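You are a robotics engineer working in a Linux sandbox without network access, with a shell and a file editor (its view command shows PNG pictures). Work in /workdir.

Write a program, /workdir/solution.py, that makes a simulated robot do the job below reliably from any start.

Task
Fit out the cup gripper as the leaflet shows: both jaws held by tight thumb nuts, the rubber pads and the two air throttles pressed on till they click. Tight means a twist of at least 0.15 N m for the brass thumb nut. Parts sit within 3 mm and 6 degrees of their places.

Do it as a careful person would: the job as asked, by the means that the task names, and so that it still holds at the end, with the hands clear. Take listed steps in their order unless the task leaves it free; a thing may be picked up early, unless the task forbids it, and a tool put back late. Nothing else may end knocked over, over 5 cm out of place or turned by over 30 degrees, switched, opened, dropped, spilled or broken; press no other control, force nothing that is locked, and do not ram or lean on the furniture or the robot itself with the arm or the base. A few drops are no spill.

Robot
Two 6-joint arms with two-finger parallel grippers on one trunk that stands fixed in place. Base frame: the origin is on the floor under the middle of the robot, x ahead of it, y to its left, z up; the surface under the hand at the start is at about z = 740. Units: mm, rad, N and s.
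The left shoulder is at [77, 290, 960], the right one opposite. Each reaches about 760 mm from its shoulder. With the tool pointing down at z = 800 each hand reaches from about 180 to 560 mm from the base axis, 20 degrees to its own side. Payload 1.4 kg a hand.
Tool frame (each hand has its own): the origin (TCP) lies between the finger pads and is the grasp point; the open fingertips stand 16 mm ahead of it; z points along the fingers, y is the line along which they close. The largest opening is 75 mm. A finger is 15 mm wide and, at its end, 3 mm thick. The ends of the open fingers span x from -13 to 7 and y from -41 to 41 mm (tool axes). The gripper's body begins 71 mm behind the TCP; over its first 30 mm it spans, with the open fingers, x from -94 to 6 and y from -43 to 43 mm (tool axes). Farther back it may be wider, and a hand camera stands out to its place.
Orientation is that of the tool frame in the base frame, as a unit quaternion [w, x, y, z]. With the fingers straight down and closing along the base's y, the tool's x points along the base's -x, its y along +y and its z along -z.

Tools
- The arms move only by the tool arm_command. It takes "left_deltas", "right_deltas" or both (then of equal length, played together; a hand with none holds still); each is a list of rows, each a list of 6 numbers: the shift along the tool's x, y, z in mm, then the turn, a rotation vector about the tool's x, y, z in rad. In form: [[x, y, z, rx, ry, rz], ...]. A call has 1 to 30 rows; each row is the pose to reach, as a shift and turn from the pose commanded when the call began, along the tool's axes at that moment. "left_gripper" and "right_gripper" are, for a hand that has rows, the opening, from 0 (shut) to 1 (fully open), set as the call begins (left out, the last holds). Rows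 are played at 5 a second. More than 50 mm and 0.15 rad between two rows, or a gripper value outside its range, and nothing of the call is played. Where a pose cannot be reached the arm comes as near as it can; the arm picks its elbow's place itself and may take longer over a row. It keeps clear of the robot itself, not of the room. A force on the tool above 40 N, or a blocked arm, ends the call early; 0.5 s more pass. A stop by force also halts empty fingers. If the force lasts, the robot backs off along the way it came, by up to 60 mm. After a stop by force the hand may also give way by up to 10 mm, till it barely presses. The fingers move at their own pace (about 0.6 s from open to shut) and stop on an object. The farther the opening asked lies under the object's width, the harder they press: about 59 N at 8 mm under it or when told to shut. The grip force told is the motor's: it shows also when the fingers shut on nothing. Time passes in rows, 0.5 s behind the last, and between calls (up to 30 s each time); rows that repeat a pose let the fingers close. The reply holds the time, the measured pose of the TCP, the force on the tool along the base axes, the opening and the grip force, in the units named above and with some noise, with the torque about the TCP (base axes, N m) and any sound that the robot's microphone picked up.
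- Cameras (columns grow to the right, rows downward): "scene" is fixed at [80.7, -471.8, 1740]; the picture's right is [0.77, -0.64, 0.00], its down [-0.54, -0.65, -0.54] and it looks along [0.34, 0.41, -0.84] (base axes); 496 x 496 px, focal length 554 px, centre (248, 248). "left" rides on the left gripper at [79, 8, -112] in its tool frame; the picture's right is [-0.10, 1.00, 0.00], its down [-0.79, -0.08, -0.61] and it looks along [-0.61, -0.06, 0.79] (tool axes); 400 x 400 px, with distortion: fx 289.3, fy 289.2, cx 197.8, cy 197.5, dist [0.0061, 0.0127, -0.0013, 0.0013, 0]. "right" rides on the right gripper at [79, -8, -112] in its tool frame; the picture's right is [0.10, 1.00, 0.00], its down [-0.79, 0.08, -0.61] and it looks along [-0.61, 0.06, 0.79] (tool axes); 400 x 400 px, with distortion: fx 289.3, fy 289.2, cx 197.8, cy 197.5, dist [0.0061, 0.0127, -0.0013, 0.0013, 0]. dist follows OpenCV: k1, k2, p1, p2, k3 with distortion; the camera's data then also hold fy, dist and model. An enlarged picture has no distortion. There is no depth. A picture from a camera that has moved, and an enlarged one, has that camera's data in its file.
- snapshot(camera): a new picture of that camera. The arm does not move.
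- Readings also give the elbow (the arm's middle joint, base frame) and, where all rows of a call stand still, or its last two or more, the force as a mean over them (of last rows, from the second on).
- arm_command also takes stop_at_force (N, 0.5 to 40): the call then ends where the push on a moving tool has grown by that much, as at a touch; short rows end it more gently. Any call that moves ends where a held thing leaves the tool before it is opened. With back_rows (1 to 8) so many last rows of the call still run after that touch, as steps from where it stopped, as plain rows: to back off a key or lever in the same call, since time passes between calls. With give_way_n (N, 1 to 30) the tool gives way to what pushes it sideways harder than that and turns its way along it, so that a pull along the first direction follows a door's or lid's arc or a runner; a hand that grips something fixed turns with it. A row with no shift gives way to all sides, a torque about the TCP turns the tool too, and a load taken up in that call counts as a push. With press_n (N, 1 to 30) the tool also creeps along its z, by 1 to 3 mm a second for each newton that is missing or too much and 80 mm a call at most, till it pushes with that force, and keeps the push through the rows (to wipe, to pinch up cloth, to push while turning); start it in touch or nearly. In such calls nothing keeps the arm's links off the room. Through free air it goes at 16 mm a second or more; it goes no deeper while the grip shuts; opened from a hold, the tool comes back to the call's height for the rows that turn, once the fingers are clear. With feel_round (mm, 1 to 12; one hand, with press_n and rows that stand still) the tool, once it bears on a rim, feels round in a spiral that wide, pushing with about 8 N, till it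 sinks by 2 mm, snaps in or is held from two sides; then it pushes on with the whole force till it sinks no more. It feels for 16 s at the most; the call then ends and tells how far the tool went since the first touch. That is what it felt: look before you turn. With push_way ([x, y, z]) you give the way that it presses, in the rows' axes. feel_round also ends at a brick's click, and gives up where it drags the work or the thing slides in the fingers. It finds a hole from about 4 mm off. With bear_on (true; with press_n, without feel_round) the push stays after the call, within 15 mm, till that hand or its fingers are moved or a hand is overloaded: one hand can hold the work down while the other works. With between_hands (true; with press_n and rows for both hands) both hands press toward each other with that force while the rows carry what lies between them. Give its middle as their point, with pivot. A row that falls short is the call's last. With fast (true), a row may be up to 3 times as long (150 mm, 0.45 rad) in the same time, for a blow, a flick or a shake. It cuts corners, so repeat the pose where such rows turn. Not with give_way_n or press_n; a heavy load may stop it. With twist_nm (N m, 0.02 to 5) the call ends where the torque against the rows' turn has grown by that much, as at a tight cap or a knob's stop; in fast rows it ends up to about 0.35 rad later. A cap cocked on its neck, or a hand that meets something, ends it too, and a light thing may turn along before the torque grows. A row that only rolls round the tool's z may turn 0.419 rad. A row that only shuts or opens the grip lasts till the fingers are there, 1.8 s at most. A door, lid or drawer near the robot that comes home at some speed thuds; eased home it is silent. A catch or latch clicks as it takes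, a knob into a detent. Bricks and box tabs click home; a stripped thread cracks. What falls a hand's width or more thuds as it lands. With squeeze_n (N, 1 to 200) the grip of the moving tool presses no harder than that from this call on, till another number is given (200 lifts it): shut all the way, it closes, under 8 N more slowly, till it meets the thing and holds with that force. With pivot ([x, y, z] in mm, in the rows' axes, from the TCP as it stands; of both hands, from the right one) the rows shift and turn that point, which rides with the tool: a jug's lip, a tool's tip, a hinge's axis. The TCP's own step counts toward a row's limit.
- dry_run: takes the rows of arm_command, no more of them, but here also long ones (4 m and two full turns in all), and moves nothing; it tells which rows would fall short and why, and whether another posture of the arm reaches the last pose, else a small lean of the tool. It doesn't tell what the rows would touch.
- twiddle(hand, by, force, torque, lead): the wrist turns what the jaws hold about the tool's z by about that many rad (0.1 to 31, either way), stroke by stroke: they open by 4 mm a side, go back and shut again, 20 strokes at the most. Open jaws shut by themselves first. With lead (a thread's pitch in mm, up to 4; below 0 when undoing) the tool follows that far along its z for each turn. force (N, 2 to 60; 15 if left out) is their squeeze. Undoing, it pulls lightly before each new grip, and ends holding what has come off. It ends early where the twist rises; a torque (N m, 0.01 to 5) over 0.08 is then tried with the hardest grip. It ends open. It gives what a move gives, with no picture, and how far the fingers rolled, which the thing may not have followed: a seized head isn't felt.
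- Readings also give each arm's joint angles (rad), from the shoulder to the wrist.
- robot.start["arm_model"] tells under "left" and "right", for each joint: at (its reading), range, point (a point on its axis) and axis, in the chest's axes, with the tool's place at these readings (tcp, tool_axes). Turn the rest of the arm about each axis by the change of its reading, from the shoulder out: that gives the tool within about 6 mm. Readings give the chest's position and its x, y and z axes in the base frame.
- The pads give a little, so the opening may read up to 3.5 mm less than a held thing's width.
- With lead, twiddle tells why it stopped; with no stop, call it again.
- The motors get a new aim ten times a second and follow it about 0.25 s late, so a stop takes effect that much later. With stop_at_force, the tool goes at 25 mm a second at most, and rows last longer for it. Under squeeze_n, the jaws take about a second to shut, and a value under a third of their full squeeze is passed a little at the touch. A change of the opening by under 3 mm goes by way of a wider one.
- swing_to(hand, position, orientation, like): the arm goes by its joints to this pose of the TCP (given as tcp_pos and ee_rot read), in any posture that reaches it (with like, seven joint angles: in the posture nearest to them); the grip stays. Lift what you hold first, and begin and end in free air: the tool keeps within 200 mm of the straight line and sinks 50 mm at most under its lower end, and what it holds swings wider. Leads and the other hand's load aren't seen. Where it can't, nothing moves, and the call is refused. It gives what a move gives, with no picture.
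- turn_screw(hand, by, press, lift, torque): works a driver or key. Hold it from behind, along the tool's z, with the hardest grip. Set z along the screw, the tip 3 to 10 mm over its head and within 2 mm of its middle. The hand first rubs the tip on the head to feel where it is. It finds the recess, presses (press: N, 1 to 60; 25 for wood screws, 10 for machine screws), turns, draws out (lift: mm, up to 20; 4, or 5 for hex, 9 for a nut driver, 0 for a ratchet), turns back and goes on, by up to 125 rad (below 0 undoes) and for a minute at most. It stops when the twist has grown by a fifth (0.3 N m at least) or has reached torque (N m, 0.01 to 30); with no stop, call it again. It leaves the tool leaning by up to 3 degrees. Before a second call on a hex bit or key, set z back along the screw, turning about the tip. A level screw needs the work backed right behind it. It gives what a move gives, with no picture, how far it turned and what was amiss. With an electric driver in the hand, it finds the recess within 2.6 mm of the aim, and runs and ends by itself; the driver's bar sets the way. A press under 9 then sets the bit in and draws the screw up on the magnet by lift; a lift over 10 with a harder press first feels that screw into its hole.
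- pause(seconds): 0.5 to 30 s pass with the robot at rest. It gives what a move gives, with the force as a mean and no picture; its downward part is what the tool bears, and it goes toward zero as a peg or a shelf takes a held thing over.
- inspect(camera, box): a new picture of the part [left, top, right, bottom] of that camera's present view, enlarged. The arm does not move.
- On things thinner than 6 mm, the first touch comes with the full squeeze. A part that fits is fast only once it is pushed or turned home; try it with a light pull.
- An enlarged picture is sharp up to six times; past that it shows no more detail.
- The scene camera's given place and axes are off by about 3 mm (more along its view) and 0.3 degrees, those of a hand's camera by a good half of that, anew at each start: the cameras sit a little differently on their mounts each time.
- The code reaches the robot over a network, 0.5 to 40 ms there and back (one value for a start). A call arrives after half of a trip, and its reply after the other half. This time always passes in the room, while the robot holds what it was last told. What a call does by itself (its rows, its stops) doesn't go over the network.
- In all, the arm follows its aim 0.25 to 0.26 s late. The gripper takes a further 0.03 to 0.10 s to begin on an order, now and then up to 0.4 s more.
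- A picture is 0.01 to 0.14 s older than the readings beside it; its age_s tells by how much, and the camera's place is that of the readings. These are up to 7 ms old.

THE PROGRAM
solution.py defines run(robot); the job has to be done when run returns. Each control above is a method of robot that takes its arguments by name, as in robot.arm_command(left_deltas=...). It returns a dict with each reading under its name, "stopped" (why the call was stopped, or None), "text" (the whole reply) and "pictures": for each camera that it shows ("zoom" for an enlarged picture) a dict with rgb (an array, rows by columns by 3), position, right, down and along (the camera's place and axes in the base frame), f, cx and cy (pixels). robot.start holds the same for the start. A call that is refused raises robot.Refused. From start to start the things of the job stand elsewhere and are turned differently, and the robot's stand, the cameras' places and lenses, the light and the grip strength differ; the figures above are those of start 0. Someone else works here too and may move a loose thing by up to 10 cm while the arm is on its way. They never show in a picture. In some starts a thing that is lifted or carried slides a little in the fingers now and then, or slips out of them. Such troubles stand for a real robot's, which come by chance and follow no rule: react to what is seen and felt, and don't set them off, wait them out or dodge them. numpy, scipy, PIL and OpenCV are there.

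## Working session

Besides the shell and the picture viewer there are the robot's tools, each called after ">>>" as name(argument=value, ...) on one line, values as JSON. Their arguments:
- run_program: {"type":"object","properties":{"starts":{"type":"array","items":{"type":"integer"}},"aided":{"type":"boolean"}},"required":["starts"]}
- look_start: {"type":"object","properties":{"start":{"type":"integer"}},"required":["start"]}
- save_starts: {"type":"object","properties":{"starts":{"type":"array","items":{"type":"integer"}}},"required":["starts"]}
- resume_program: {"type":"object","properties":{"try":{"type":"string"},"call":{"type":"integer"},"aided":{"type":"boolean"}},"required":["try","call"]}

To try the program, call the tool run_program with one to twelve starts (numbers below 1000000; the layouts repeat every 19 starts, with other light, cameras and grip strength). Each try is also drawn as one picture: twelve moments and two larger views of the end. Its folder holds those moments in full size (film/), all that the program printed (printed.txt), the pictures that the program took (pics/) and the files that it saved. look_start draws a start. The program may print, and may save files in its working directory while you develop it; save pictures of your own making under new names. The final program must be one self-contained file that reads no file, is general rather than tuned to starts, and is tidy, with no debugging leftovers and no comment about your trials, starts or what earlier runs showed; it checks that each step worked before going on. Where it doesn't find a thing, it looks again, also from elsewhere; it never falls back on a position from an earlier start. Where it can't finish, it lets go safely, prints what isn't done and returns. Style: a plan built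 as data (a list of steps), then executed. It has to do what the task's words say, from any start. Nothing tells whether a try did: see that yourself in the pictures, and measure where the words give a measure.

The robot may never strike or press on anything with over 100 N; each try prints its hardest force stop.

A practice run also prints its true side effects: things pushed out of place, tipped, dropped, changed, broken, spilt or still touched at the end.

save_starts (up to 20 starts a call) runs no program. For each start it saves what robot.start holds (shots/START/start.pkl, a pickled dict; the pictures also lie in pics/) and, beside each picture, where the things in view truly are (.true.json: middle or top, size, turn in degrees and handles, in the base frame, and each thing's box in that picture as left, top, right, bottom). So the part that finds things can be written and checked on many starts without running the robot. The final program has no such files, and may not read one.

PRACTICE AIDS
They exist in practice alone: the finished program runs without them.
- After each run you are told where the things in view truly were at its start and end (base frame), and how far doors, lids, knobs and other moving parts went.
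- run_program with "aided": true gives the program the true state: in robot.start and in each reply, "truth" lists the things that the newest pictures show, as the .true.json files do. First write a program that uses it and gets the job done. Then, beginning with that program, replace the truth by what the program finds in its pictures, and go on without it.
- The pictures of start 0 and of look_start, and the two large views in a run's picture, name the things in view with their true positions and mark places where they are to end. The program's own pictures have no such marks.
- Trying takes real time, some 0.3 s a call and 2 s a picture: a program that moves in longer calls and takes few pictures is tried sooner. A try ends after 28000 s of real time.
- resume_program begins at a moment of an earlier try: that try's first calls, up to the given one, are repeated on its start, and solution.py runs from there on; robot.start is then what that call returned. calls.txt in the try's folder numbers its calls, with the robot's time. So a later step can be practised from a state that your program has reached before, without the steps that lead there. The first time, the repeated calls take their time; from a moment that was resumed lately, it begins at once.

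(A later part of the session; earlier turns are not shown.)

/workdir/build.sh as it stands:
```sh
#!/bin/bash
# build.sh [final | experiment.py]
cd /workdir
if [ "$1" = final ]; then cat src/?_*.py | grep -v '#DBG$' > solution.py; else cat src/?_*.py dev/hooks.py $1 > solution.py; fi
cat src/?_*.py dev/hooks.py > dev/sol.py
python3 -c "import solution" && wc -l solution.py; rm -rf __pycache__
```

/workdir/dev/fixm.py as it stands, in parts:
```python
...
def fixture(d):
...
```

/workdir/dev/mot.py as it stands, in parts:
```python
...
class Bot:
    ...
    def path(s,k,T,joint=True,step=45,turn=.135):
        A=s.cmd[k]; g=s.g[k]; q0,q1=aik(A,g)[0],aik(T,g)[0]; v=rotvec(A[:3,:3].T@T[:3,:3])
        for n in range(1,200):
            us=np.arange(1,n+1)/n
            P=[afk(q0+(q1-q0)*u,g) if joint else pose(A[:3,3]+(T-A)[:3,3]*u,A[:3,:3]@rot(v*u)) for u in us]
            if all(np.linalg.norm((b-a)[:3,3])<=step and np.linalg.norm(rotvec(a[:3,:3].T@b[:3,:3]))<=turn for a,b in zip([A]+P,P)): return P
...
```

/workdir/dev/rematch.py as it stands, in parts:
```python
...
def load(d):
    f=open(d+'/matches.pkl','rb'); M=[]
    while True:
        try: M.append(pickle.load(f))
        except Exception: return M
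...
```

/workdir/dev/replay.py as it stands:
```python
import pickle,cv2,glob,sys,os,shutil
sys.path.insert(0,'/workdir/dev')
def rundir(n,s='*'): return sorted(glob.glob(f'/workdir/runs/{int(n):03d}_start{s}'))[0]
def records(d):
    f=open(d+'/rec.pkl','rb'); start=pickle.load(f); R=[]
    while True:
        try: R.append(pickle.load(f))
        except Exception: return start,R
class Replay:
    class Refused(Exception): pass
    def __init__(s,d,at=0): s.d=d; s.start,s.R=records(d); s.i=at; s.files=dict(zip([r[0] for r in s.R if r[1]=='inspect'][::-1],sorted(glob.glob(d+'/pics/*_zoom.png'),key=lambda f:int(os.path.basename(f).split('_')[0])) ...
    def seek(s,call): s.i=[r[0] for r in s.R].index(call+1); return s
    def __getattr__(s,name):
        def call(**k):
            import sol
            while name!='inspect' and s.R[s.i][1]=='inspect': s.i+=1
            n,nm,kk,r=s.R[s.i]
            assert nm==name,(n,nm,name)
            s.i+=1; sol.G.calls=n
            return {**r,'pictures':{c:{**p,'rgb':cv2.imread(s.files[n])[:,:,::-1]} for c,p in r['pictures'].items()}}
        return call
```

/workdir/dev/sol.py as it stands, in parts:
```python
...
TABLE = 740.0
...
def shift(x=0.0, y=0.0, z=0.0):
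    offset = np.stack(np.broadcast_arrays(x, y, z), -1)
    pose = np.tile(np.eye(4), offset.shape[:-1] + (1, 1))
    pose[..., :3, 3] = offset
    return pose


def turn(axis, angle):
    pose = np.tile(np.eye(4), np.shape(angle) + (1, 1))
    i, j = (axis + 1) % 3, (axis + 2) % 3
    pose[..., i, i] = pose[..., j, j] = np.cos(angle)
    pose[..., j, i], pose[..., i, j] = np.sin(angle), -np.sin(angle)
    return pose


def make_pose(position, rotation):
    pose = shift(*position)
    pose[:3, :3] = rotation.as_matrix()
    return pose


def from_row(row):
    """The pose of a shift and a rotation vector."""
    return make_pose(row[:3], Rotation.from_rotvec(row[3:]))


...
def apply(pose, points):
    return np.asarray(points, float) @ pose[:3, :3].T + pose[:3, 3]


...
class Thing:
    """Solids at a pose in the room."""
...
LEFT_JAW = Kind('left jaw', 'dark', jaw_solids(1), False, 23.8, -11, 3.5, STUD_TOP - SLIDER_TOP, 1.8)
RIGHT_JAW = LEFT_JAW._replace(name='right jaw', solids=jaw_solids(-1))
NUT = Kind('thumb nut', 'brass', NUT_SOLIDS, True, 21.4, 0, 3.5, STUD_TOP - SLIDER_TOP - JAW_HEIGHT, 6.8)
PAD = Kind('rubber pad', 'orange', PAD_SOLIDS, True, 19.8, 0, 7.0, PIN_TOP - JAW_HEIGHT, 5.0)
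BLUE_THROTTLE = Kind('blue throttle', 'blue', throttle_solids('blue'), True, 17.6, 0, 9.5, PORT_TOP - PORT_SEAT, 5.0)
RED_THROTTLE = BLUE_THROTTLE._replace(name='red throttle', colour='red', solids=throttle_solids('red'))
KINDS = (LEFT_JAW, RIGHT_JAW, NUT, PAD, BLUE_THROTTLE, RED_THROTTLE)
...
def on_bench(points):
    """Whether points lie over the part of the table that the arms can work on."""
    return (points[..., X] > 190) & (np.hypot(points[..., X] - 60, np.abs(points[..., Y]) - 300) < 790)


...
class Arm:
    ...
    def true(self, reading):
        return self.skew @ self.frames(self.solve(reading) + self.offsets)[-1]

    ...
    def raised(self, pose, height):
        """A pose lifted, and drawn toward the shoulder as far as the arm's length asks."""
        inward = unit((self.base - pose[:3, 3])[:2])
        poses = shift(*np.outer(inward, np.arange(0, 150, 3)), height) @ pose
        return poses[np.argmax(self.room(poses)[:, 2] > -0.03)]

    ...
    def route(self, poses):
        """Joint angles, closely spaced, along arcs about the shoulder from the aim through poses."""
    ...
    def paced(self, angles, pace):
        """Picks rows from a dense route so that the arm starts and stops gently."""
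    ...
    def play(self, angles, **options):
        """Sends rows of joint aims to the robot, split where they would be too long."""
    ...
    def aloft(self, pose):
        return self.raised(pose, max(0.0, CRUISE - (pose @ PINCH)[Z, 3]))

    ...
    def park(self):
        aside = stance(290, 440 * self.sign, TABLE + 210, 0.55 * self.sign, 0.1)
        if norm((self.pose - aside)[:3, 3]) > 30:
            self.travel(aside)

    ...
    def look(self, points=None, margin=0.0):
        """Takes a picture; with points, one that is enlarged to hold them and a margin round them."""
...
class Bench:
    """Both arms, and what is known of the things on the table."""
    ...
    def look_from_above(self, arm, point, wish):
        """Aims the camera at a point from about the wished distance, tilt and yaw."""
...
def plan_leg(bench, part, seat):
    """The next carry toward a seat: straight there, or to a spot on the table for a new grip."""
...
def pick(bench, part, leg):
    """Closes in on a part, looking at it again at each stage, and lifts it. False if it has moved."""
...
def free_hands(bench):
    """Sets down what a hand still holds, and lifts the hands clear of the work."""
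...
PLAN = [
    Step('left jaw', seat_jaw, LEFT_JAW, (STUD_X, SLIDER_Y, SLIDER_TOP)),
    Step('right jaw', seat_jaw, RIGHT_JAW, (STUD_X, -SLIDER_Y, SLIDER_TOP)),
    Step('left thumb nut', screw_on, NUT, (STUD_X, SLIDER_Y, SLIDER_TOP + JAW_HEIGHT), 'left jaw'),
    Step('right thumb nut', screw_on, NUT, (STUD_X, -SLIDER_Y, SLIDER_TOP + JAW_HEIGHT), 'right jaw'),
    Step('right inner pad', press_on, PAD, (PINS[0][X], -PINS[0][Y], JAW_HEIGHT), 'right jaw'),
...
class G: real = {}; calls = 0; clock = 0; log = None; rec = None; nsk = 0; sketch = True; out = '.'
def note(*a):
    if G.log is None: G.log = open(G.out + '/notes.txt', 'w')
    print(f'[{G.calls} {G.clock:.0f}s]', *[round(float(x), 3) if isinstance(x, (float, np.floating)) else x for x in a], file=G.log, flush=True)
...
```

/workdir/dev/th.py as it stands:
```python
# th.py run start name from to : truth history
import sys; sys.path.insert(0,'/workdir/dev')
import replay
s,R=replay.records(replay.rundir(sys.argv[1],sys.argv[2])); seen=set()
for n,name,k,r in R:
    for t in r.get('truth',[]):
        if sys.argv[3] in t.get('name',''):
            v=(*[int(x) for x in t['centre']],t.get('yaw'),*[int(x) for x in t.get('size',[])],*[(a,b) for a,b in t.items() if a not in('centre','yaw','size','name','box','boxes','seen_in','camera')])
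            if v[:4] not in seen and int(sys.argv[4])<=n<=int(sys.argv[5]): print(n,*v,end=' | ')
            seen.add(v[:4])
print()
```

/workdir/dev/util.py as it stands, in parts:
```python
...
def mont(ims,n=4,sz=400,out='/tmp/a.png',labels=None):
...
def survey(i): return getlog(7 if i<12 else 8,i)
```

View /tmp/a.png

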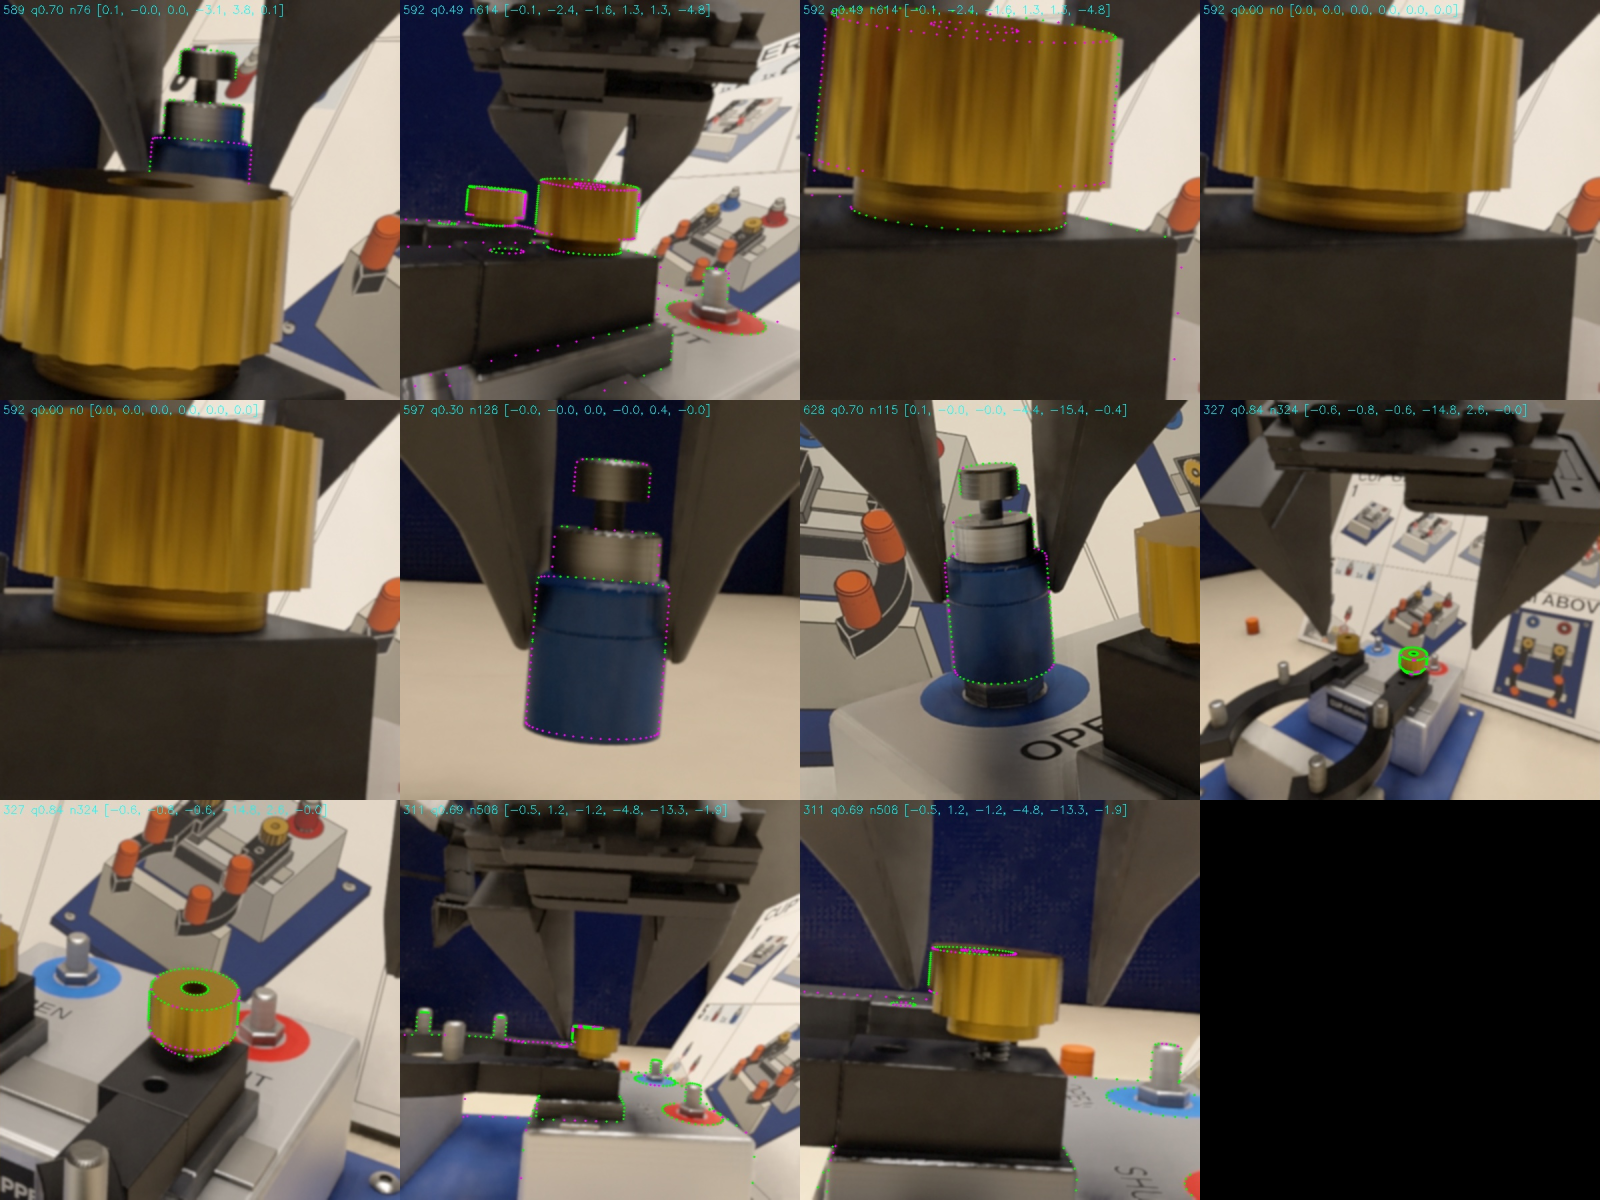

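```bash
cd /workdir && cat dev/x_part.py dev/ed.py dev/util.py dev/rematch.py; grep -h -B3 "left the tool" runs/020_start1/notes.txt | grep -v SETBACK | cut -c1-170; cat > dev/x_drop.py <<'EOF'

NAMES={'left gripper jaw':LEFT_JAW,'right gripper jaw':RIGHT_JAW,'brass thumb nut':NUT,'rubber grip pad':PAD,'blue air throttle':BLUE_THROTTLE,'red air throttle':RED_THROTTLE}
def experiment(robot):
    G.sketch = False
    bench = Bench(robot); rng = np.random.default_rng(int(abs(robot.start['left_force'][0] * 1000 + robot.start['right_force'][1] * 77700 + robot.start['left_tcp_pos'][0] * 10)))
    bench.survey([s.kind for s in PLAN]); done = []
    def truth():
        return [t for t in robot.snapshot(camera='scene')['truth'] if t.get('name') in NAMES]
    for step in PLAN[::-1]:
        try:
            F = bench.fixture.pose
            seat = F @ (shift(*next(s for s in PLAN if s.name == step.jaw).place) if step.kind is PAD else np.eye(4)) @ shift(*step.place)
            part = next(p for p in bench.loose if p.kind is step.kind and p not in done); done.append(part)
            leg = plan_leg(bench, part, seat); arm = leg.arm; c0 = part.centre
            if not pick(bench, part, leg): note('moved'); continue
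            goal = arm.raised(leg.end @ inv(arm.held.pose), step.kind.entry + 14 if leg.final else 15)
            rows = arm.paced(arm.route([arm.aloft(arm.true(arm.aim)), arm.aloft(goal), goal]), 1.0)
            k = int(rng.integers(0, len(rows)))
            if k: arm.play(rows[:k])
            at = arm.load.centre; arm.held = None; arm.opening = step.kind.width + 5
            try: arm.play(rows[k:])
            except Setback: pass
            arm.park()
            T = truth(); mine = [t for t in T if NAMES[t['name']] is step.kind and not any(p.kind is step.kind and norm(p.centre - t['centre']) < 14 for p in bench.loose)]
            if not mine: note('DROP', step.kind.name, k, len(rows), apply(inv(F), at), 'LOST'); continue
            t = min(mine, key=lambda t: norm(t['centre'] - at)); c = np.array(t['centre'], float)
            note('DROP', step.kind.name, k, len(rows), apply(inv(F), at).round(), '->', apply(inv(F), c).round(), c, 'tilt', t.get('tilt'), 'dist', round(norm((c - at)[:2])))
            ghost = Thing(step.kind.solids, shift(*c) @ turn(Z, np.radians(t['yaw'] + 90)) @ shift(*-part.middle), step.kind); bench.loose.append(ghost); done.append(ghost)
            if c[Z] < TABLE or not on_bench(c): continue
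            arm = bench.arms[int(c[Y] < 0)]; shots = []
            for aim, wish in ((c + np.r_[rng.uniform(-60, 60, 2), 0], (400, 0.2, 0)), (c, (300, 0.2, 0)), (c, (250, 0.5, 0.6 * arm.sign))):
                bench.look_from_above(arm, aim, wish); pics = []
                for pts, m in ((None, 0), (c[None], 32 if step.kind.round else 95)):
                    keep = {}; ins = robot.inspect
                    robot.inspect = lambda **k: keep.setdefault('r', ins(**k)); arm.look(pts, m); del robot.inspect
                    pics.append({a: keep['r']['pictures']['zoom'][a] for a in ('rgb', 'f', 'cx', 'cy')})
                shots.append(dict(pics=pics, cam=arm.pose @ arm.mount, hand=arm.pose, truth=keep['r'].get('truth')))
            with open('drops.pkl', 'ab') as f: pickle.dump(dict(kind=step.kind.name, t=t, all=T, fixture=F, shots=shots, at=at, offsets=[a.offsets for a in bench.arms]), f)
        except (Setback, StopIteration) as e:
            note('SETBACK', repr(e))
            try: free_hands(bench)
            except Setback: pass
EOF
./build.sh dev/x_drop.py
```

```text
def nut_only(bench, step, seat):
    if step.name not in bench.fitted:
        bench.fitted[step.name] = start_nut(bench, step, seat)
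    bench.fast += [bench.fitted[step.jaw]]


def experiment(robot):
    global ATTEMPTS
    ATTEMPTS = 3
    bench = Bench(robot)
    if persist(robot, bench, lambda again: bench.survey([step.kind for step in PLAN])):
        for step in PLAN:
            if 'outer' in step.name or (step.jaw and step.jaw not in bench.fitted): continue
            if step.kind is NUT: step = step._replace(skill=nut_only)
            if not persist(robot, bench, lambda again: carry_out(bench, step, again)):
                print('FAILED', step.name); persist(robot, bench, lambda again: free_hands(bench))
    checkpoint(bench, 'end')
import sys
def ed(f,*pairs):
    import glob
    p=glob.glob(f'/workdir/src/{f}_*.py')[0] if len(f)==1 else f
    s=open(p).read()
    for a,b in zip(pairs[::2],pairs[1::2]):
        assert s.count(a)==1,(f,s.count(a),a)
        s=s.replace(a,b)
    open(p,'w').write(s)
import json,cv2,numpy as np,pickle,glob,os
np.set_printoptions(precision=2,suppress=True,linewidth=170)
def load(p):
    p=p.replace('.png','').replace('.json','')
    d=json.load(open(p+'.json'))
    for k in ('position','right','down','along','dist'):
        if k in d: d[k]=np.array(d[k],float)
    d['rgb']=cv2.imread(p+'.png')[:,:,::-1].copy()
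    return d
def ray(p,u,v):
    return p['right']*(u-p['cx'])/p['f']+p['down']*(v-p['cy'])/p.get('fy',p['f'])+p['along']
def onz(p,u,v,z):
    r=ray(p,u,v); return p['position']+r*(z-p['position'][2])/r[2]
def truth(i):
    out={}
    for c in ('scene','left','right'):
        for t in json.load(open(f'shots/{i}/pics/000_{c}.true.json'))['things']:
            out[(t['name'],tuple(t['centre']))]=t
    return list(out.values())
def mont(ims,n=4,sz=400,out='/tmp/a.png',labels=None):
    L=[]
    for i,im in enumerate(ims):
        h,w=im.shape[:2]; s=sz/max(h,w)
        if im.ndim==2: im=np.dstack([im]*3)
        im=cv2.resize(np.ascontiguousarray(im[:,:,::-1]).astype(np.uint8),(round(w*s),round(h*s)),interpolation=cv2.INTER_AREA if s<1 else cv2.INTER_CUBIC)
        c=np.zeros((sz,sz,3),np.uint8); c[:im.shape[0],:im.shape[1]]=im
        cv2.putText(c,str(i if labels is None else labels[i]),(2,12),0,0.45,(0,255,0),1); L.append(c)
    while len(L)%n: L.append(np.zeros((sz,sz,3),np.uint8))
    cv2.imwrite(out,np.vstack([np.hstack(L[i:i+n]) for i in range(0,len(L),n)]))
def getlog(n,s="*"): return pickle.load(open(sorted(glob.glob(f"/workdir/runs/{n:03d}_start{s}/log.pkl"))[0],"rb"))
def unpack(p): return {**p,'rgb':cv2.imdecode(p['rgb'],cv2.IMREAD_COLOR)}
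def survey(i): return getlog(7 if i<12 else 8,i)
# rematch.py run:start[,..] name-regex by-regex [calls] : re-runs recorded matches with the current code
import sys,re,pickle,shutil; sys.path.insert(0,'/workdir/dev')
import sol; from sol import *
import replay
def load(d):
    f=open(d+'/matches.pkl','rb'); M=[]
    while True:
        try: M.append(pickle.load(f))
        except Exception: return M
def thing(nm,pose):
    if nm=='fixture': return Thing(fixture_solids(),pose)
    if not isinstance(nm,str): return Thing(hand_solids(nm),pose)
    k=next(k for k in KINDS if k.name==nm); return Thing(k.solids,pose,k)
def views(FL,m):
    V=[]
    for call,f,mid,axes,eye in m['views']:
        P=np.eye(4); P[:3,:3]=axes; P[:3,3]=eye; G.calls=call
        V.append(View(dict(rgb=cv2.imread(FL[call])[:,:,::-1],f=f,cx=mid[0]+.5,cy=mid[1]+.5),P))
    return V
def each(specs,name='.',by='.',calls=None):
    for sp in specs.split(','):
        import glob
        r,s=sp.split(':')
        for d in sorted(glob.glob(f'/workdir/runs/{int(r):03d}_start{s}')):
            FL=replay.Replay(d).files
            for m in load(d):
                if re.search(name,str(m['things'][0][0])) and re.search(by,' '.join(m['by'])) and (not calls or m['views'][-1][0] in calls):
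                    yield d.split('/')[-1],m,views(FL,m),[thing(*t) for t in m['things']],[thing(*t) for t in m['screens']]
if __name__=='__main__':
    G.out='/tmp'; shutil.rmtree('/tmp/sk',ignore_errors=True)
    calls=[int(c) for c in sys.argv[4].split(',')] if len(sys.argv)>4 else None
    for d,m,V,T,S in each(*sys.argv[1:4],calls):
        n=match(V,T,S,m['spread'],m['reach'],m['frame']); P=T[0].pose
        print(d,G.calls,m['things'][0][0],m['by'][-1],f"q {m['m'][1]:.2f}->{n.quality:.2f} n{n.count}",(to_row(inv(P)@m['m'][0]@P)*SC).round(1),(to_row(inv(P)@n.motion@P)*SC).round(1))
[95 94s] pick 1 miss [-0.18 -1.41  0.58] part [364.32  63.35 740.08  -0.02   0.01  -1.52]
[96 96s] gripped 23.0 54.0
[98 97s] held 0.471 0.793 [ 0.86  0.12 -0.28  7.56  1.97  9.14]
[99 99s] trouble stopped in row 8 (left hand): the held thing left the tool; the commanded pose is now the measured one None [ 1.3 -0.5  0.6] [ 0.48  0.3   0.    1.86  0.
1558 solution.py
```

>>> run_program(starts=[1,27,37,4,6,9,11,14], aided=true)

```text
start 1: the program ran to its end; ended at 301 s after 258 calls; force stops 0; side effects: none; picture: runs/023_start1/film.png
truly, at the start (base frame, mm): left gripper jaw middle [367.0, -23.0, 755.0], turned -131.0 degrees; right gripper jaw middle [350.0, 128.0, 755.0], turned -175.0 degrees; brass thumb nut middle [557.0, -77.0, 747.0], turned 163.0 degrees; brass thumb nut middle [464.0, -162.0, 747.0], turned 153.0 degrees; rubber grip pad middle [482.0, 351.0, 752.0], turned 4.0 degrees; rubber grip pad middle [555.0, 205.0, 752.0], turned -83.0 degrees; rubber grip pad middle [507.0, 287.0, 752.0], turned -52.0 degrees; rubber grip pad middle [601.0, 230.0, 752.0], turned 147.0 degrees; blue air throttle middle [493.0, -254.0,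 757.0], turned 172.0 degrees; red air throttle middle [692.0, -177.0, 757.0], turned 103.0 degrees
truly, at the end (base frame, mm): left gripper jaw middle [349.0, 62.0, 756.0], turned -146.0 degrees; right gripper jaw middle [369.0, 77.0, 754.0], turned -140.0 degrees; brass thumb nut middle [523.0, 103.0, 758.0], turned -151.0 degrees; brass thumb nut middle [521.0, -104.0, 747.0], turned -113.0 degrees; rubber grip pad middle [487.0, 310.0, 752.0], turned -4.0 degrees; rubber grip pad middle [551.0, 205.0, 752.0], turned -83.0 degrees; rubber grip pad middle [504.0, 170.0, 750.0], turned -8.0 degrees; rubber grip pad middle [589.0, 189.0, 750.0], turned -131.0 degrees; blue air throttle middle [380.0, -144.0, 757.0], turned -164.0 degrees; red air throttle middle [675.0, -72.0, 757.0], turned 116.0 degrees

start 27: the program ran to its end; ended at 327 s after 263 calls; force stops 0; side effects: none; picture: runs/023_start27/film.png
truly, at the start (base frame, mm): left gripper jaw middle [397.0, -128.0, 755.0], turned -62.0 degrees; right gripper jaw middle [567.0, 137.0, 755.0], turned -83.0 degrees; brass thumb nut middle [483.0, -226.0, 747.0], turned -29.0 degrees; brass thumb nut middle [528.0, -287.0, 747.0], turned -61.0 degrees; rubber grip pad middle [488.0, 297.0, 752.0], turned 77.0 degrees; rubber grip pad middle [438.0, 143.0, 752.0], turned -150.0 degrees; rubber grip pad middle [657.0, 322.0, 752.0], turned -72.0 degrees; rubber grip pad middle [436.0, 258.0, 752.0], turned 17.0 degrees; blue air throttle middle [617.0, -195.0, 757.0], turned 33.0 degrees; red air throttle middle [574.0, -322.0, 757.0], turned 90.0 degrees
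truly, at the end (base frame, mm): left gripper jaw middle [402.0, -118.0, 755.0], turned -59.0 degrees; right gripper jaw middle [568.0, 133.0, 755.0], turned -77.0 degrees; brass thumb nut middle [567.0, 22.0, 806.0], turned -14.0 degrees; brass thumb nut middle [525.0, -287.0, 747.0], turned -61.0 degrees; rubber grip pad middle [486.0, 297.0, 752.0], turned 77.0 degrees; rubber grip pad middle [445.0, 118.0, 752.0], turned -149.0 degrees; rubber grip pad middle [653.0, 277.0, 752.0], turned -76.0 degrees; rubber grip pad middle [433.0, 259.0, 752.0], turned 17.0 degrees; blue air throttle middle [411.0, -9.0, 749.0], turned 123.0 degrees; red air throttle middle [735.0, -144.0, 749.0], turned 76.0 degrees

start 37: the program ran to its end; ended at 339 s after 282 calls; force stops 0; side effects: none; picture: runs/023_start37/film.png
truly, at the start (base frame, mm): left gripper jaw middle [447.0, -158.0, 755.0], turned 153.0 degrees; right gripper jaw middle [453.0, 125.0, 755.0], turned -55.0 degrees; brass thumb nut middle [358.0, -253.0, 747.0], turned 9.0 degrees; rubber grip pad middle [427.0, 383.0, 752.0], turned 132.0 degrees; rubber grip pad middle [337.0, 251.0, 752.0], turned -169.0 degrees; rubber grip pad middle [622.0, 331.0, 752.0], turned 117.0 degrees; rubber grip pad middle [476.0, 271.0, 752.0], turned -85.0 degrees; blue air throttle middle [585.0, -324.0, 757.0], turned 4.0 degrees; red air throttle middle [525.0, -388.0, 757.0], turned 141.0 degrees
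truly, at the end (base frame, mm): left gripper jaw middle [318.0, -27.0, 755.0], turned -169.0 degrees; right gripper jaw middle [435.0, 140.0, 766.0], turned -55.0 degrees; brass thumb nut middle [390.0, -227.0, 747.0], turned 18.0 degrees; brass thumb nut middle [577.0, -178.0, 747.0], turned 122.0 degrees; rubber grip pad middle [484.0, 196.0, 753.0], turned 106.0 degrees; rubber grip pad middle [461.0, 205.0, 750.0], turned 80.0 degrees; rubber grip pad middle [620.0, 376.0, 752.0], turned -109.0 degrees; rubber grip pad middle [475.0, 273.0, 752.0], turned -85.0 degrees; blue air throttle middle [387.0, -101.0, 757.0], turned 13.0 degrees; red air throttle middle [549.0, -355.0, 757.0], turned 145.0 degrees

start 4: the program ran to its end; ended at 275 s after 234 calls; force stops 0; side effects: none; picture: runs/023_start4/film.png
truly, at the start (base frame, mm): left gripper jaw middle [326.0, 41.0, 755.0], turned 153.0 degrees; right gripper jaw middle [477.0, 247.0, 755.0], turned 111.0 degrees; brass thumb nut middle [422.0, -74.0, 747.0], turned 12.0 degrees; brass thumb nut middle [295.0, -110.0, 747.0], turned 124.0 degrees; rubber grip pad middle [373.0, 371.0, 752.0], turned -171.0 degrees; rubber grip pad middle [533.0, 397.0, 752.0], turned -88.0 degrees; rubber grip pad middle [504.0, 351.0, 752.0], turned -139.0 degrees; rubber grip pad middle [578.0, 339.0, 752.0], turned -73.0 degrees; blue air throttle middle [667.0, -293.0, 757.0], turned 162.0 degrees; red air throttle middle [557.0, -170.0, 757.0], turned 117.0 degrees
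truly, at the end (base frame, mm): left gripper jaw middle [502.0, 83.0, 812.0], turned -32.0 degrees; right gripper jaw middle [477.0, 247.0, 755.0], turned 111.0 degrees; brass thumb nut middle [543.0, 72.0, 755.0], turned 76.0 degrees; brass thumb nut middle [294.0, -106.0, 747.0], turned 125.0 degrees; rubber grip pad middle [371.0, 369.0, 752.0], turned -171.0 degrees; rubber grip pad middle [510.0, 163.0, 760.0], turned -112.0 degrees; rubber grip pad middle [503.0, 351.0, 752.0], turned -141.0 degrees; rubber grip pad middle [596.0, 423.0, 752.0], turned -72.0 degrees; blue air throttle middle [648.0, -266.0, 757.0], turned 164.0 degrees; red air throttle middle [420.0, -14.0, 757.0], turned 143.0 degrees; gripper leaflet middle [789.0, 125.0, 873.0], turned -96.0 degrees

start 6: the program ran to its end; ended at 290 s after 254 calls; force stops 0; side effects: none; picture: runs/023_start6/film.png
truly, at the start (base frame, mm): left gripper jaw middle [393.0, -169.0, 755.0], turned -177.0 degrees; right gripper jaw middle [575.0, 172.0, 755.0], turned -153.0 degrees; brass thumb nut middle [534.0, -200.0, 747.0], turned -85.0 degrees; brass thumb nut middle [493.0, -324.0, 747.0], turned -125.0 degrees; rubber grip pad middle [477.0, 240.0, 752.0], turned -131.0 degrees; rubber grip pad middle [504.0, 330.0, 752.0], turned 22.0 degrees; rubber grip pad middle [453.0, 314.0, 752.0], turned -119.0 degrees; rubber grip pad middle [576.0, 272.0, 752.0], turned 97.0 degrees; blue air throttle middle [682.0, -360.0, 757.0], turned -76.0 degrees; red air throttle middle [687.0, -194.0, 757.0], turned -144.0 degrees
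truly, at the end (base frame, mm): left gripper jaw middle [425.0, -124.0, 756.0], turned -3.0 degrees; right gripper jaw middle [575.0, 172.0, 755.0], turned -153.0 degrees; brass thumb nut middle [626.0, -237.0, 747.0], turned -179.0 degrees; brass thumb nut middle [491.0, -324.0, 747.0], turned -125.0 degrees; rubber grip pad middle [504.0, 180.0, 752.0], turned -143.0 degrees; rubber grip pad middle [501.0, 331.0, 752.0], turned 22.0 degrees; rubber grip pad middle [452.0, 314.0, 752.0], turned -119.0 degrees; rubber grip pad middle [532.0, 81.0, 760.0], turned 81.0 degrees; blue air throttle middle [683.0, -341.0, 757.0], turned -74.0 degrees; red air throttle middle [684.0, -190.0, 757.0], turned -143.0 degrees

start 9: the program ran to its end; ended at 317 s after 257 calls; force stops 0; side effects: none; picture: runs/023_start9/film.png
truly, at the start (base frame, mm): left gripper jaw middle [376.0, -93.0, 755.0], turned 167.0 degrees; right gripper jaw middle [495.0, 145.0, 755.0], turned 19.0 degrees; brass thumb nut middle [505.0, -126.0, 747.0], turned 154.0 degrees; brass thumb nut middle [501.0, -258.0, 747.0], turned 130.0 degrees; rubber grip pad middle [553.0, 325.0, 752.0], turned 124.0 degrees; rubber grip pad middle [413.0, 75.0, 752.0], turned -65.0 degrees; rubber grip pad middle [438.0, 248.0, 752.0], turned 120.0 degrees; rubber grip pad middle [701.0, 175.0, 752.0], turned -76.0 degrees; blue air throttle middle [424.0, -308.0, 757.0], turned -124.0 degrees; red air throttle middle [626.0, -211.0, 757.0], turned -173.0 degrees
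truly, at the end (base frame, mm): left gripper jaw middle [282.0, -119.0, 755.0], turned -146.0 degrees; right gripper jaw middle [416.0, 62.0, 769.0], turned 22.0 degrees; brass thumb nut middle [669.0, -220.0, 750.0], turned -42.0 degrees; brass thumb nut middle [559.0, -195.0, 747.0], turned 146.0 degrees; rubber grip pad middle [537.0, 282.0, 750.0], turned 95.0 degrees; rubber grip pad middle [394.0, 81.0, 750.0], turned -84.0 degrees; rubber grip pad middle [437.0, 249.0, 752.0], turned 120.0 degrees; rubber grip pad middle [697.0, 175.0, 752.0], turned -76.0 degrees; blue air throttle middle [638.0, -1.0, 825.0], turned -153.0 degrees; red air throttle middle [640.0, -63.0, 821.0], turned -163.0 degrees

start 11: the program ran to its end; ended at 372 s after 297 calls; force stops 0; side effects: none; picture: runs/023_start11/film.png
truly, at the start (base frame, mm): left gripper jaw middle [388.0, -186.0, 755.0], turned -100.0 degrees; right gripper jaw middle [338.0, 22.0, 755.0], turned 58.0 degrees; brass thumb nut middle [335.0, -281.0, 747.0], turned 2.0 degrees; brass thumb nut middle [406.0, -295.0, 747.0], turned 146.0 degrees; rubber grip pad middle [411.0, 308.0, 752.0], turned -9.0 degrees; rubber grip pad middle [473.0, 263.0, 752.0], turned 125.0 degrees; rubber grip pad middle [516.0, 350.0, 752.0], turned 140.0 degrees; rubber grip pad middle [483.0, 183.0, 752.0], turned 173.0 degrees; blue air throttle middle [543.0, -363.0, 757.0], turned 174.0 degrees; red air throttle middle [647.0, -253.0, 757.0], turned -123.0 degrees
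truly, at the end (base frame, mm): left gripper jaw middle [394.0, -180.0, 755.0], turned -102.0 degrees; right gripper jaw middle [340.0, 17.0, 755.0], turned 53.0 degrees; brass thumb nut middle [519.0, -385.0, 747.0], turned -139.0 degrees; brass thumb nut middle [423.0, -281.0, 747.0], turned 148.0 degrees; rubber grip pad middle [442.0, -9.0, 750.0], turned -92.0 degrees; rubber grip pad middle [525.0, -62.0, 760.0], turned 87.0 degrees; rubber grip pad middle [516.0, 351.0, 752.0], turned 140.0 degrees; rubber grip pad middle [480.0, 184.0, 752.0], turned 173.0 degrees; blue air throttle middle [623.0, -29.0, 807.0], turned 125.0 degrees; red air throttle middle [613.0, -64.0, 809.0], turned -79.0 degrees

start 14: the program ran to its end; ended at 311 s after 256 calls; force stops 0; side effects: none; picture: runs/023_start14/film.png
truly, at the start (base frame, mm): left gripper jaw middle [519.0, -156.0, 755.0], turned 14.0 degrees; right gripper jaw middle [413.0, 97.0, 755.0], turned 37.0 degrees; brass thumb nut middle [519.0, -304.0, 747.0], turned 107.0 degrees; brass thumb nut middle [435.0, -411.0, 747.0], turned -84.0 degrees; rubber grip pad middle [408.0, 233.0, 752.0], turned 84.0 degrees; rubber grip pad middle [585.0, 289.0, 752.0], turned 60.0 degrees; rubber grip pad middle [583.0, 337.0, 752.0], turned -6.0 degrees; rubber grip pad middle [676.0, 259.0, 752.0], turned 109.0 degrees; blue air throttle middle [646.0, -335.0, 757.0], turned -117.0 degrees; red air throttle middle [532.0, -262.0, 757.0], turned -31.0 degrees
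truly, at the end (base frame, mm): left gripper jaw middle [510.0, -165.0, 755.0], turned 14.0 degrees; right gripper jaw middle [282.0, 13.0, 755.0], turned -51.0 degrees; brass thumb nut middle [733.0, -278.0, 747.0], turned 146.0 degrees; brass thumb nut middle [386.0, -110.0, 750.0], turned 92.0 degrees; rubber grip pad middle [435.0, 203.0, 752.0], turned 77.0 degrees; rubber grip pad middle [550.0, 135.0, 752.0], turned -9.0 degrees; rubber grip pad middle [582.0, 337.0, 752.0], turned -6.0 degrees; rubber grip pad middle [673.0, 259.0, 752.0], turned 109.0 degrees; blue air throttle middle [623.0, -298.0, 757.0], turned -112.0 degrees; red air throttle middle [556.0, -118.0, 749.0], turned -180.0 degrees
```

```bash
cd /workdir; for d in runs/023_*; do echo == $d; grep -E "DROP|SETBACK|moved|left the|Error" $d/notes.txt | sed -E 's/ +/ /g; s/\[ /[/g; s/\.([] ])/\1/g' | grep -vE "tilt [0-2] dist [0-9]{1,2}$" | cut -c1-150; done; python3 dev/th.py 23 4 leaflet 0 999
```

```text
== runs/023_start1
[126 142s] DROP rubber pad 5 10 [19 136 144] -> [20 125 10] [589 189 750] tilt 90 dist 10
[148 167s] DROP rubber pad 7 12 [-54 90 149] -> [-65 105 10] [504 170 750] tilt 88 dist 19
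[209 242s] DROP thumb nut 9 14 [14 -36 139] -> [-45 39 18] [523 103 758] tilt 90 dist 95
[229 270s] DROP right jaw 5 20 [-206 53 149] -> [-186 11 14] [382 77 754] tilt 90 dist 46
[249 293s] DROP left jaw 7 12 [-105 -35 153] -> [-218 -4 16] [349 62 756] tilt 173 dist 118
== runs/023_start11
[97 106s] DROP red throttle 9 11 [76 -32 135] -> [52 -11 69] [613 -64 809] tilt 81 dist 31
[119 136s] DROP blue throttle 16 17 [77 32 109] -> [61 24 67] [623 -29 807] tilt 90 dist 18
[140 164s] DROP rubber pad 13 14 [-90 41 134] -> [-121 38 10] [442 -9 750] tilt 90 dist 31
[223 272s] DROP thumb nut 16 21 [5 -65 143] -> [-30 -335 7] [519 -385 747] tilt 0 dist 273
== runs/023_start14
[69 70s] DROP red throttle 11 14 [69 -50 150] -> [-15 -154 9] [556 -118 749] tilt 90 dist 133
[198 237s] DROP thumb nut 16 18 [24 -35 144] -> [156 -320 7] [733 -278 747] tilt 0 dist 315
[220 265s] DROP thumb nut 15 16 [-189 -128 32] -> [-185 -139 10] [386 -110 750] tilt 90 dist 12
[252 308s] SETBACK Setback('no hand gets at the left jaw')
== runs/023_start27
[61 67s] DROP red throttle 7 15 [61 -214 152] -> [156 -168 9] [735 -144 749] tilt 90 dist 106
[85 100s] DROP blue throttle 16 17 [-153 -71 43] -> [-167 -32 9] [411 -9 749] tilt 90 dist 42
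[211 262s] DROP thumb nut 14 20 [10 -27 143] -> [-11 -1 66] [567 22 806] tilt 9 dist 32
== runs/023_start37
[134 151s] DROP rubber pad 11 19 [-100 132 150] -> [-96 184 10] [461 205 750] tilt 90 dist 52
[176 200s] DROP rubber pad 4 15 [62 307 137] -> [63 355 12] [620 376 752] tilt 180 dist 48
[252 302s] DROP right jaw 5 11 [-93 77 144] -> [-122 119 26] [435 140 766] tilt 21 dist 51
== runs/023_start4
[163 178s] moved
[210 245s] SETBACK Setback('no hand gets at the right jaw')
[225 268s] DROP left jaw 18 21 [-50 27 152] -> [-62 -54 72] [502 83 812] tilt 86 dist 82
== runs/023_start6
[198 222s] DROP thumb nut 13 16 [25 -44 145] -> [56 -274 7] [626 -237 747] tilt 180 dist 232
[227 254s] SETBACK Setback('no hand gets at the right jaw')
[245 282s] DROP left jaw 9 17 [-95 -84 146] -> [-142 -155 16] [425 -124 756] tilt 90 dist 85
== runs/023_start9
[88 97s] DROP blue throttle 18 20 [78 31 137] -> [72 21 85] [638 -1 825] tilt 18 dist 13
[133 154s] DROP rubber pad 1 13 [-151 105 42] -> [-172 118 10] [393 92 750] tilt 90 dist 24
[155 182s] DROP rubber pad 5 16 [-2 315 148] -> [-25 305 10] [537 282 750] tilt 90 dist 24
[192 229s] moved
[203 247s] DROP thumb nut 10 12 [23 30 138] -> [99 -199 10] [669 -220 750] tilt 90 dist 242
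[226 279s] DROP right jaw 7 15 [-157 113 152] -> [-149 87 29] [416 62 769] tilt 19 dist 27
[248 309s] DROP left jaw 4 19 [-187 -61 143] -> [-286 -91 15] [282 -119 755] tilt 0 dist 104
6 789 125 873 -96.0 420 193 265 ('tilt', 0) ('foot_top_z', [740.0, 1005.0]) | 
```

View /workdir/runs/023_start4/film.png

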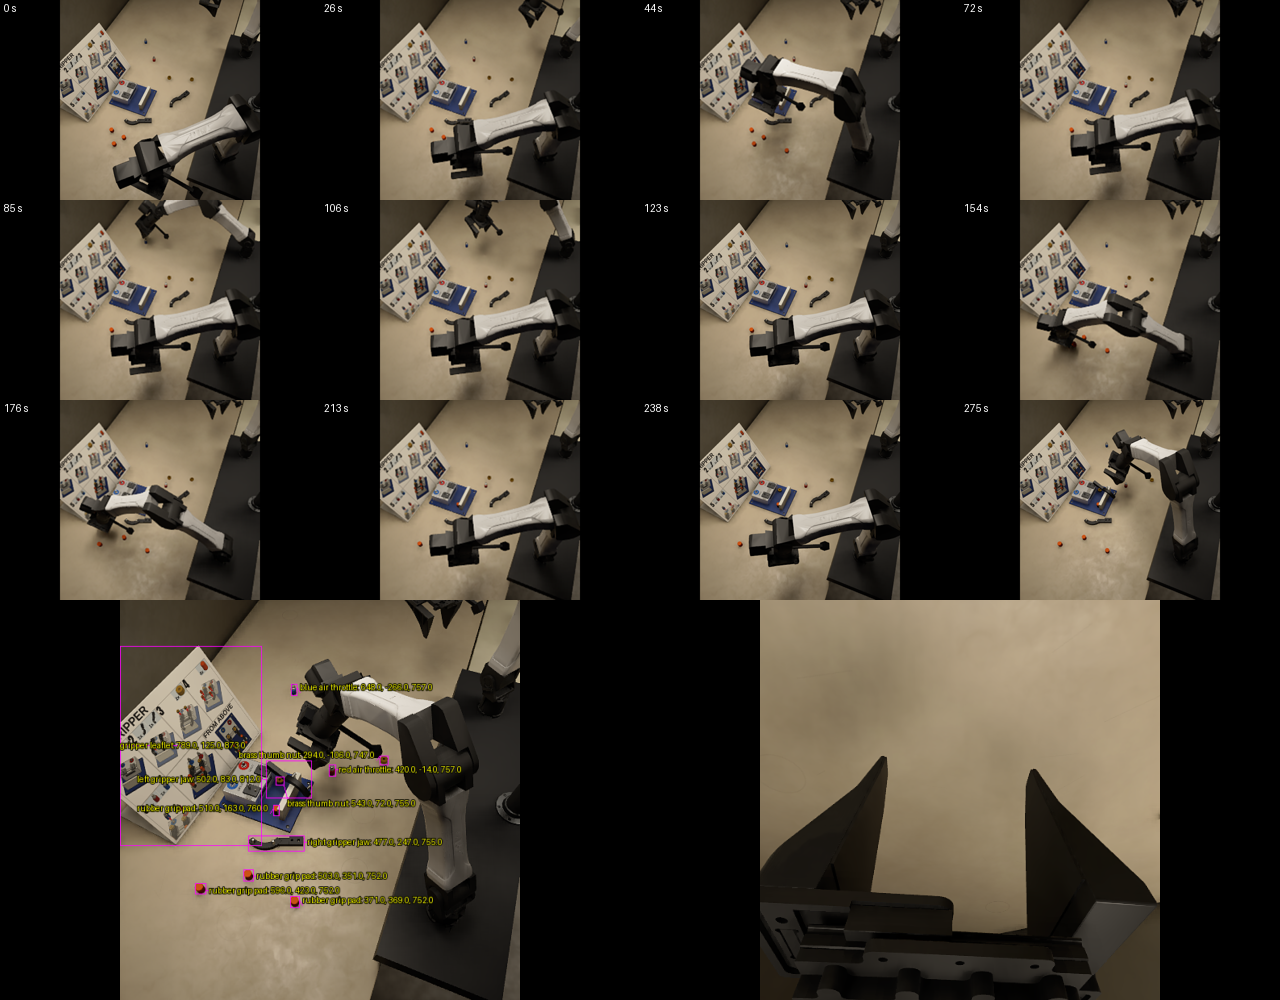

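```bash
cd /workdir && grep -hE "DROP .* jaw" runs/023_start{1,27,37}/notes.txt | sed -E 's/ +/ /g' | cut -c1-60; cat > /tmp/q1.py <<'EOF'
import sys; sys.path.insert(0,'/workdir/dev')
import replay, numpy as np
from sol import *
for run,st,c in ((20,1,99),(22,27,88),(22,37,72)):
    s,R=replay.records(replay.rundir(str(run),str(st)))
    for n,name,k,r in R:
        if c-3<=n<=c and name=='arm_command':
            side='left' if 'left_deltas' in k else 'right'
            print(st,n,r['clock'],len(k[side+'_deltas']),r[side+'_tcp_pos'],r[side+'_width'],r[side+'_grasp_force'],r[side+'_force'])
            if n==c:
                for i,row in enumerate(k[side+'_deltas'][:10]): print('    ',i+1,(P@from_row(row))[:3,3].round(),np.round(row[3:],2))
            P=make_pose(r[side+'_tcp_pos'],Rotation.from_quat(np.roll(r[side+'_ee_rot'],-1)))
EOF
python3 /tmp/q1.py; python3 - <<'EOF'
import glob,re,numpy as np
for f in sorted(glob.glob('/workdir/runs/02[0-3]_*/notes.txt')):
    leg=''
    for l in open(f):
        if ' leg ' in l: leg=l.split('leg')[1][:15]; k=0
        if ' held ' in l and 'left the' not in l:
            k+=1
            v=np.array([float(x) for x in re.findall(r'-?\d+\.\d*',l.split('held')[1])])
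            if np.linalg.norm(v[2:5])>2.5 or abs(v[6])>80 or max(v[:2])<.4: print(f.split('/')[-2],leg,k,re.sub(' +',' ',l.strip()))
EOF
```

```text
[229 270s] DROP right jaw 5 20 [-206. 53. 149.] -> [-186. 11
[249 293s] DROP left jaw 7 12 [-105. -35. 153.] -> [-218. -4
[233 288s] DROP right jaw 3 10 [ 3. 118. 114.] -> [ -9. 110.
[254 320s] DROP left jaw 5 20 [-164. -143. 145.] -> [-176. -
[252 302s] DROP right jaw 5 11 [-93. 77. 144.] -> [-122. 119
[273 331s] DROP left jaw 8 14 [-220. -52. 155.] -> [-239. -4
1 96 95.5 1 [359.2, 88.0, 759.3] 23.0 54.0 [-0.3, 1.0, -0.9]
1 97 96.8 4 [356.9, 89.6, 779.9] 23.0 54.5 [-0.5, -0.5, -0.2]
1 99 99.1 21 [392.9, 76.3, 895.9] 0.1 42.2 [1.3, -0.5, 0.6]
     1 [357.  90. 788.] [-0. -0.  0.]
     2 [357.  89. 810.] [-0. -0.  0.]
     3 [357.  89. 840.] [-0. -0.  0.]
     4 [358.  89. 870.] [-0. -0. -0.]
     5 [369.  85. 891.] [-0.05 -0.   -0.07]
     6 [386.  79. 891.] [-0.12 -0.01 -0.17]
     7 [404.  73. 891.] [-0.19 -0.01 -0.28]
     8 [421.  68. 890.] [-0.27 -0.02 -0.38]
     9 [439.  63. 890.] [-0.34 -0.02 -0.49]
     10 [457.  59. 890.] [-0.41 -0.02 -0.59]
27 85 97.3 1 [612.2, 148.2, 756.2] 22.8 51.2 [-2.2, 0.8, 0.0]
27 86 98.6 4 [609.1, 149.4, 773.8] 22.8 51.0 [1.0, -0.4, -1.8]
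27 88 100.8 11 [597.7, 74.4, 895.1] 0.0 35.5 [8.6, -3.9, 0.7]
     1 [609. 149. 784.] [-0. -0. -0.]
     2 [610. 149. 815.] [ 0. -0. -0.]
     3 [610. 149. 853.] [ 0. -0.  0.]
     4 [610. 143. 885.] [ 0. -0.  0.]
     5 [604. 103. 887.] [ 0.02 -0.    0.03]
     6 [595.  63. 887.] [ 0.04 -0.01  0.06]
     7 [583.  24. 887.] [ 0.06 -0.01  0.08]
     8 [571.  -9. 884.] [ 0.07 -0.01  0.1 ]
     9 [572. -10. 860.] [ 0.07 -0.01  0.1 ]
     10 [572. -11. 851.] [ 0.07 -0.01  0.1 ]
37 69 73.8 1 [420.6, -192.7, 760.8] 22.9 51.8 [-0.9, 0.2, 0.5]
37 70 75.1 4 [420.5, -193.3, 781.9] 22.9 51.4 [-0.2, -0.3, -1.0]
37 72 77.5 14 [334.2, -75.6, 900.6] 0.2 36.3 [1.2, -1.9, -0.3]
     1 [ 421. -193.  792.] [ 0. -0.  0.]
     2 [ 421. -193.  821.] [-0. -0.  0.]
     3 [ 421. -193.  858.] [-0. -0. -0.]
     4 [ 419. -188.  893.] [ 0.   -0.   -0.01]
     5 [ 399. -152.  897.] [ 0.01 -0.01 -0.1 ]
     6 [ 375. -118.  897.] [ 0.02 -0.01 -0.2 ]
     7 [347. -87. 897.] [ 0.03 -0.02 -0.29]
     8 [315. -59. 897.] [ 0.04 -0.02 -0.39]
     9 [291. -41. 881.] [ 0.04 -0.02 -0.46]
     10 [290. -41. 847.] [ 0.04 -0.02 -0.46]
020_start1  thumb nut [6.6 1 [249 352s] held 0.033 0.046 [ 0. -0. 0.01 -0. 0.01 0. ]
020_start3  thumb nut [12. 2 [282 434s] held 0.656 0.706 [ 3.66 0.81 -2.28 0.92 163.75 -0.59]
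020_start3  thumb nut [12. 3 [285 441s] held 0.413 0.809 [ -4.06 -0.05 1.08 2.18 -74.12 0.08]
020_start3  thumb nut [12. 5 [291 449s] held 0.735 0.85 [ 3.05 -0.15 -0.94 -4.95 68.5 1.32]
021_start10  blue throttle  3 [402 516s] held 0.299 0.291 [ 0.01 -0. -0.02 0. -0.06 -0. ]
021_start11  blue throttle  5 [272 346s] held 0.096 0.383 [ 0.05 -0.31 -0.9 9.87 -23. 0.88]
021_start11  blue throttle  6 [287 365s] held 0.253 0.365 [-0. 0. -0.01 -0.01 0.03 -0. ]
021_start13  blue throttle  4 [295 372s] held 0.372 0.354 [-0. -0.01 0.01 0.02 0.08 -0. ]
021_start13  blue throttle  5 [310 392s] held 0.096 0.348 [ 1.81 -0.37 -0.75 -1.79 -7.22 -0.03]
021_start13  blue throttle  6 [325 411s] held 0.278 0.383 [ 1.95 -0.18 -0.48 -1.09 -9.1 -0. ]
021_start16  blue throttle  4 [295 388s] held 0.543 0.664 [ 2.61 -0.5 -1.46 -4.08 26.87 0.51]
021_start5  blue throttle  4 [295 392s] held 0.357 0.304 [ 0.02 -0.01 0.05 0.01 -0.03 -0. ]
021_start5  blue throttle  5 [310 412s] held 0.261 0.417 [ 3.02 -0.08 -2.04 1.95 -3.71 0.18]
022_start26  blue throttle  5 [592 895s] held 0.0 0.0 [-0. 0. 0. -0. -0. 0.]
022_start42  thumb nut [  4 1 [163 195s] held 0.457 0.654 [-4.1 -0.12 2.05 -3.54 22.49 0.24]
022_start42  thumb nut [ 5. 1 [286 389s] held 0.399 0.72 [-2.8 -0.11 1.66 2.18 9.8 -0.04]
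023_start27  thumb nut [12. 1 [207 252s] held 0.364 0.954 [ 4.11 0.6 -0.03 -1.12 -3.55 -0.04]
023_start37  thumb nut [5.4 1 [223 262s] held 0.353 0.83 [-4.18 -0.17 1.83 -1.54 9.8 0.04]
023_start4  thumb nut [ 3. 1 [172 193s] held 0.616 0.726 [-2.92 0.06 1.23 1.82 11.37 -0.13]
023_start4  thumb nut [  3 1 [197 229s] held 0.556 0.759 [-2.86 -0.12 1.3 -3.02 14.53 0.04]
```

```bash
cd /workdir && cat > dev/drops.py <<'EOF'
import sys,glob; sys.path.insert(0,'/workdir/dev')
import sol; from sol import *
from util import mont
KN={k.name:k for k in KINDS}
def drops(pat='023_*'):
    D=[]
    for d in sorted(glob.glob(f'/workdir/runs/{pat}/drops.pkl')):
        f=open(d,'rb')
        while True:
            try: D.append(pickle.load(f)); D[-1]['run']=d.split('/')[-2]; D[-1]['i']=len(D)-1
            except EOFError: break
    return D
def odd(d): return d['t']['tilt']>3 or d['t']['foot_top_z'][0]>743
def nice(im): return (255*(np.asarray(im)[::-1,::-1]/255.)**.75).astype(np.uint8)
EOF
python3 - <<'EOF'
import sys; sys.path.insert(0,'/workdir/dev')
from drops import *
D=drops(); print(len(D)); O=[d for d in D if odd(d)]; O.sort(key=lambda d:d['kind'][-3:])
mont([nice(d['shots'][1]['pics'][1]['rgb']) for d in O],7,230,labels=[f"{d['i']} t{d['t']['tilt']} z{d['t']['centre'][2]-740:.0f}" for d in O])
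EOF
```

```text
75
```

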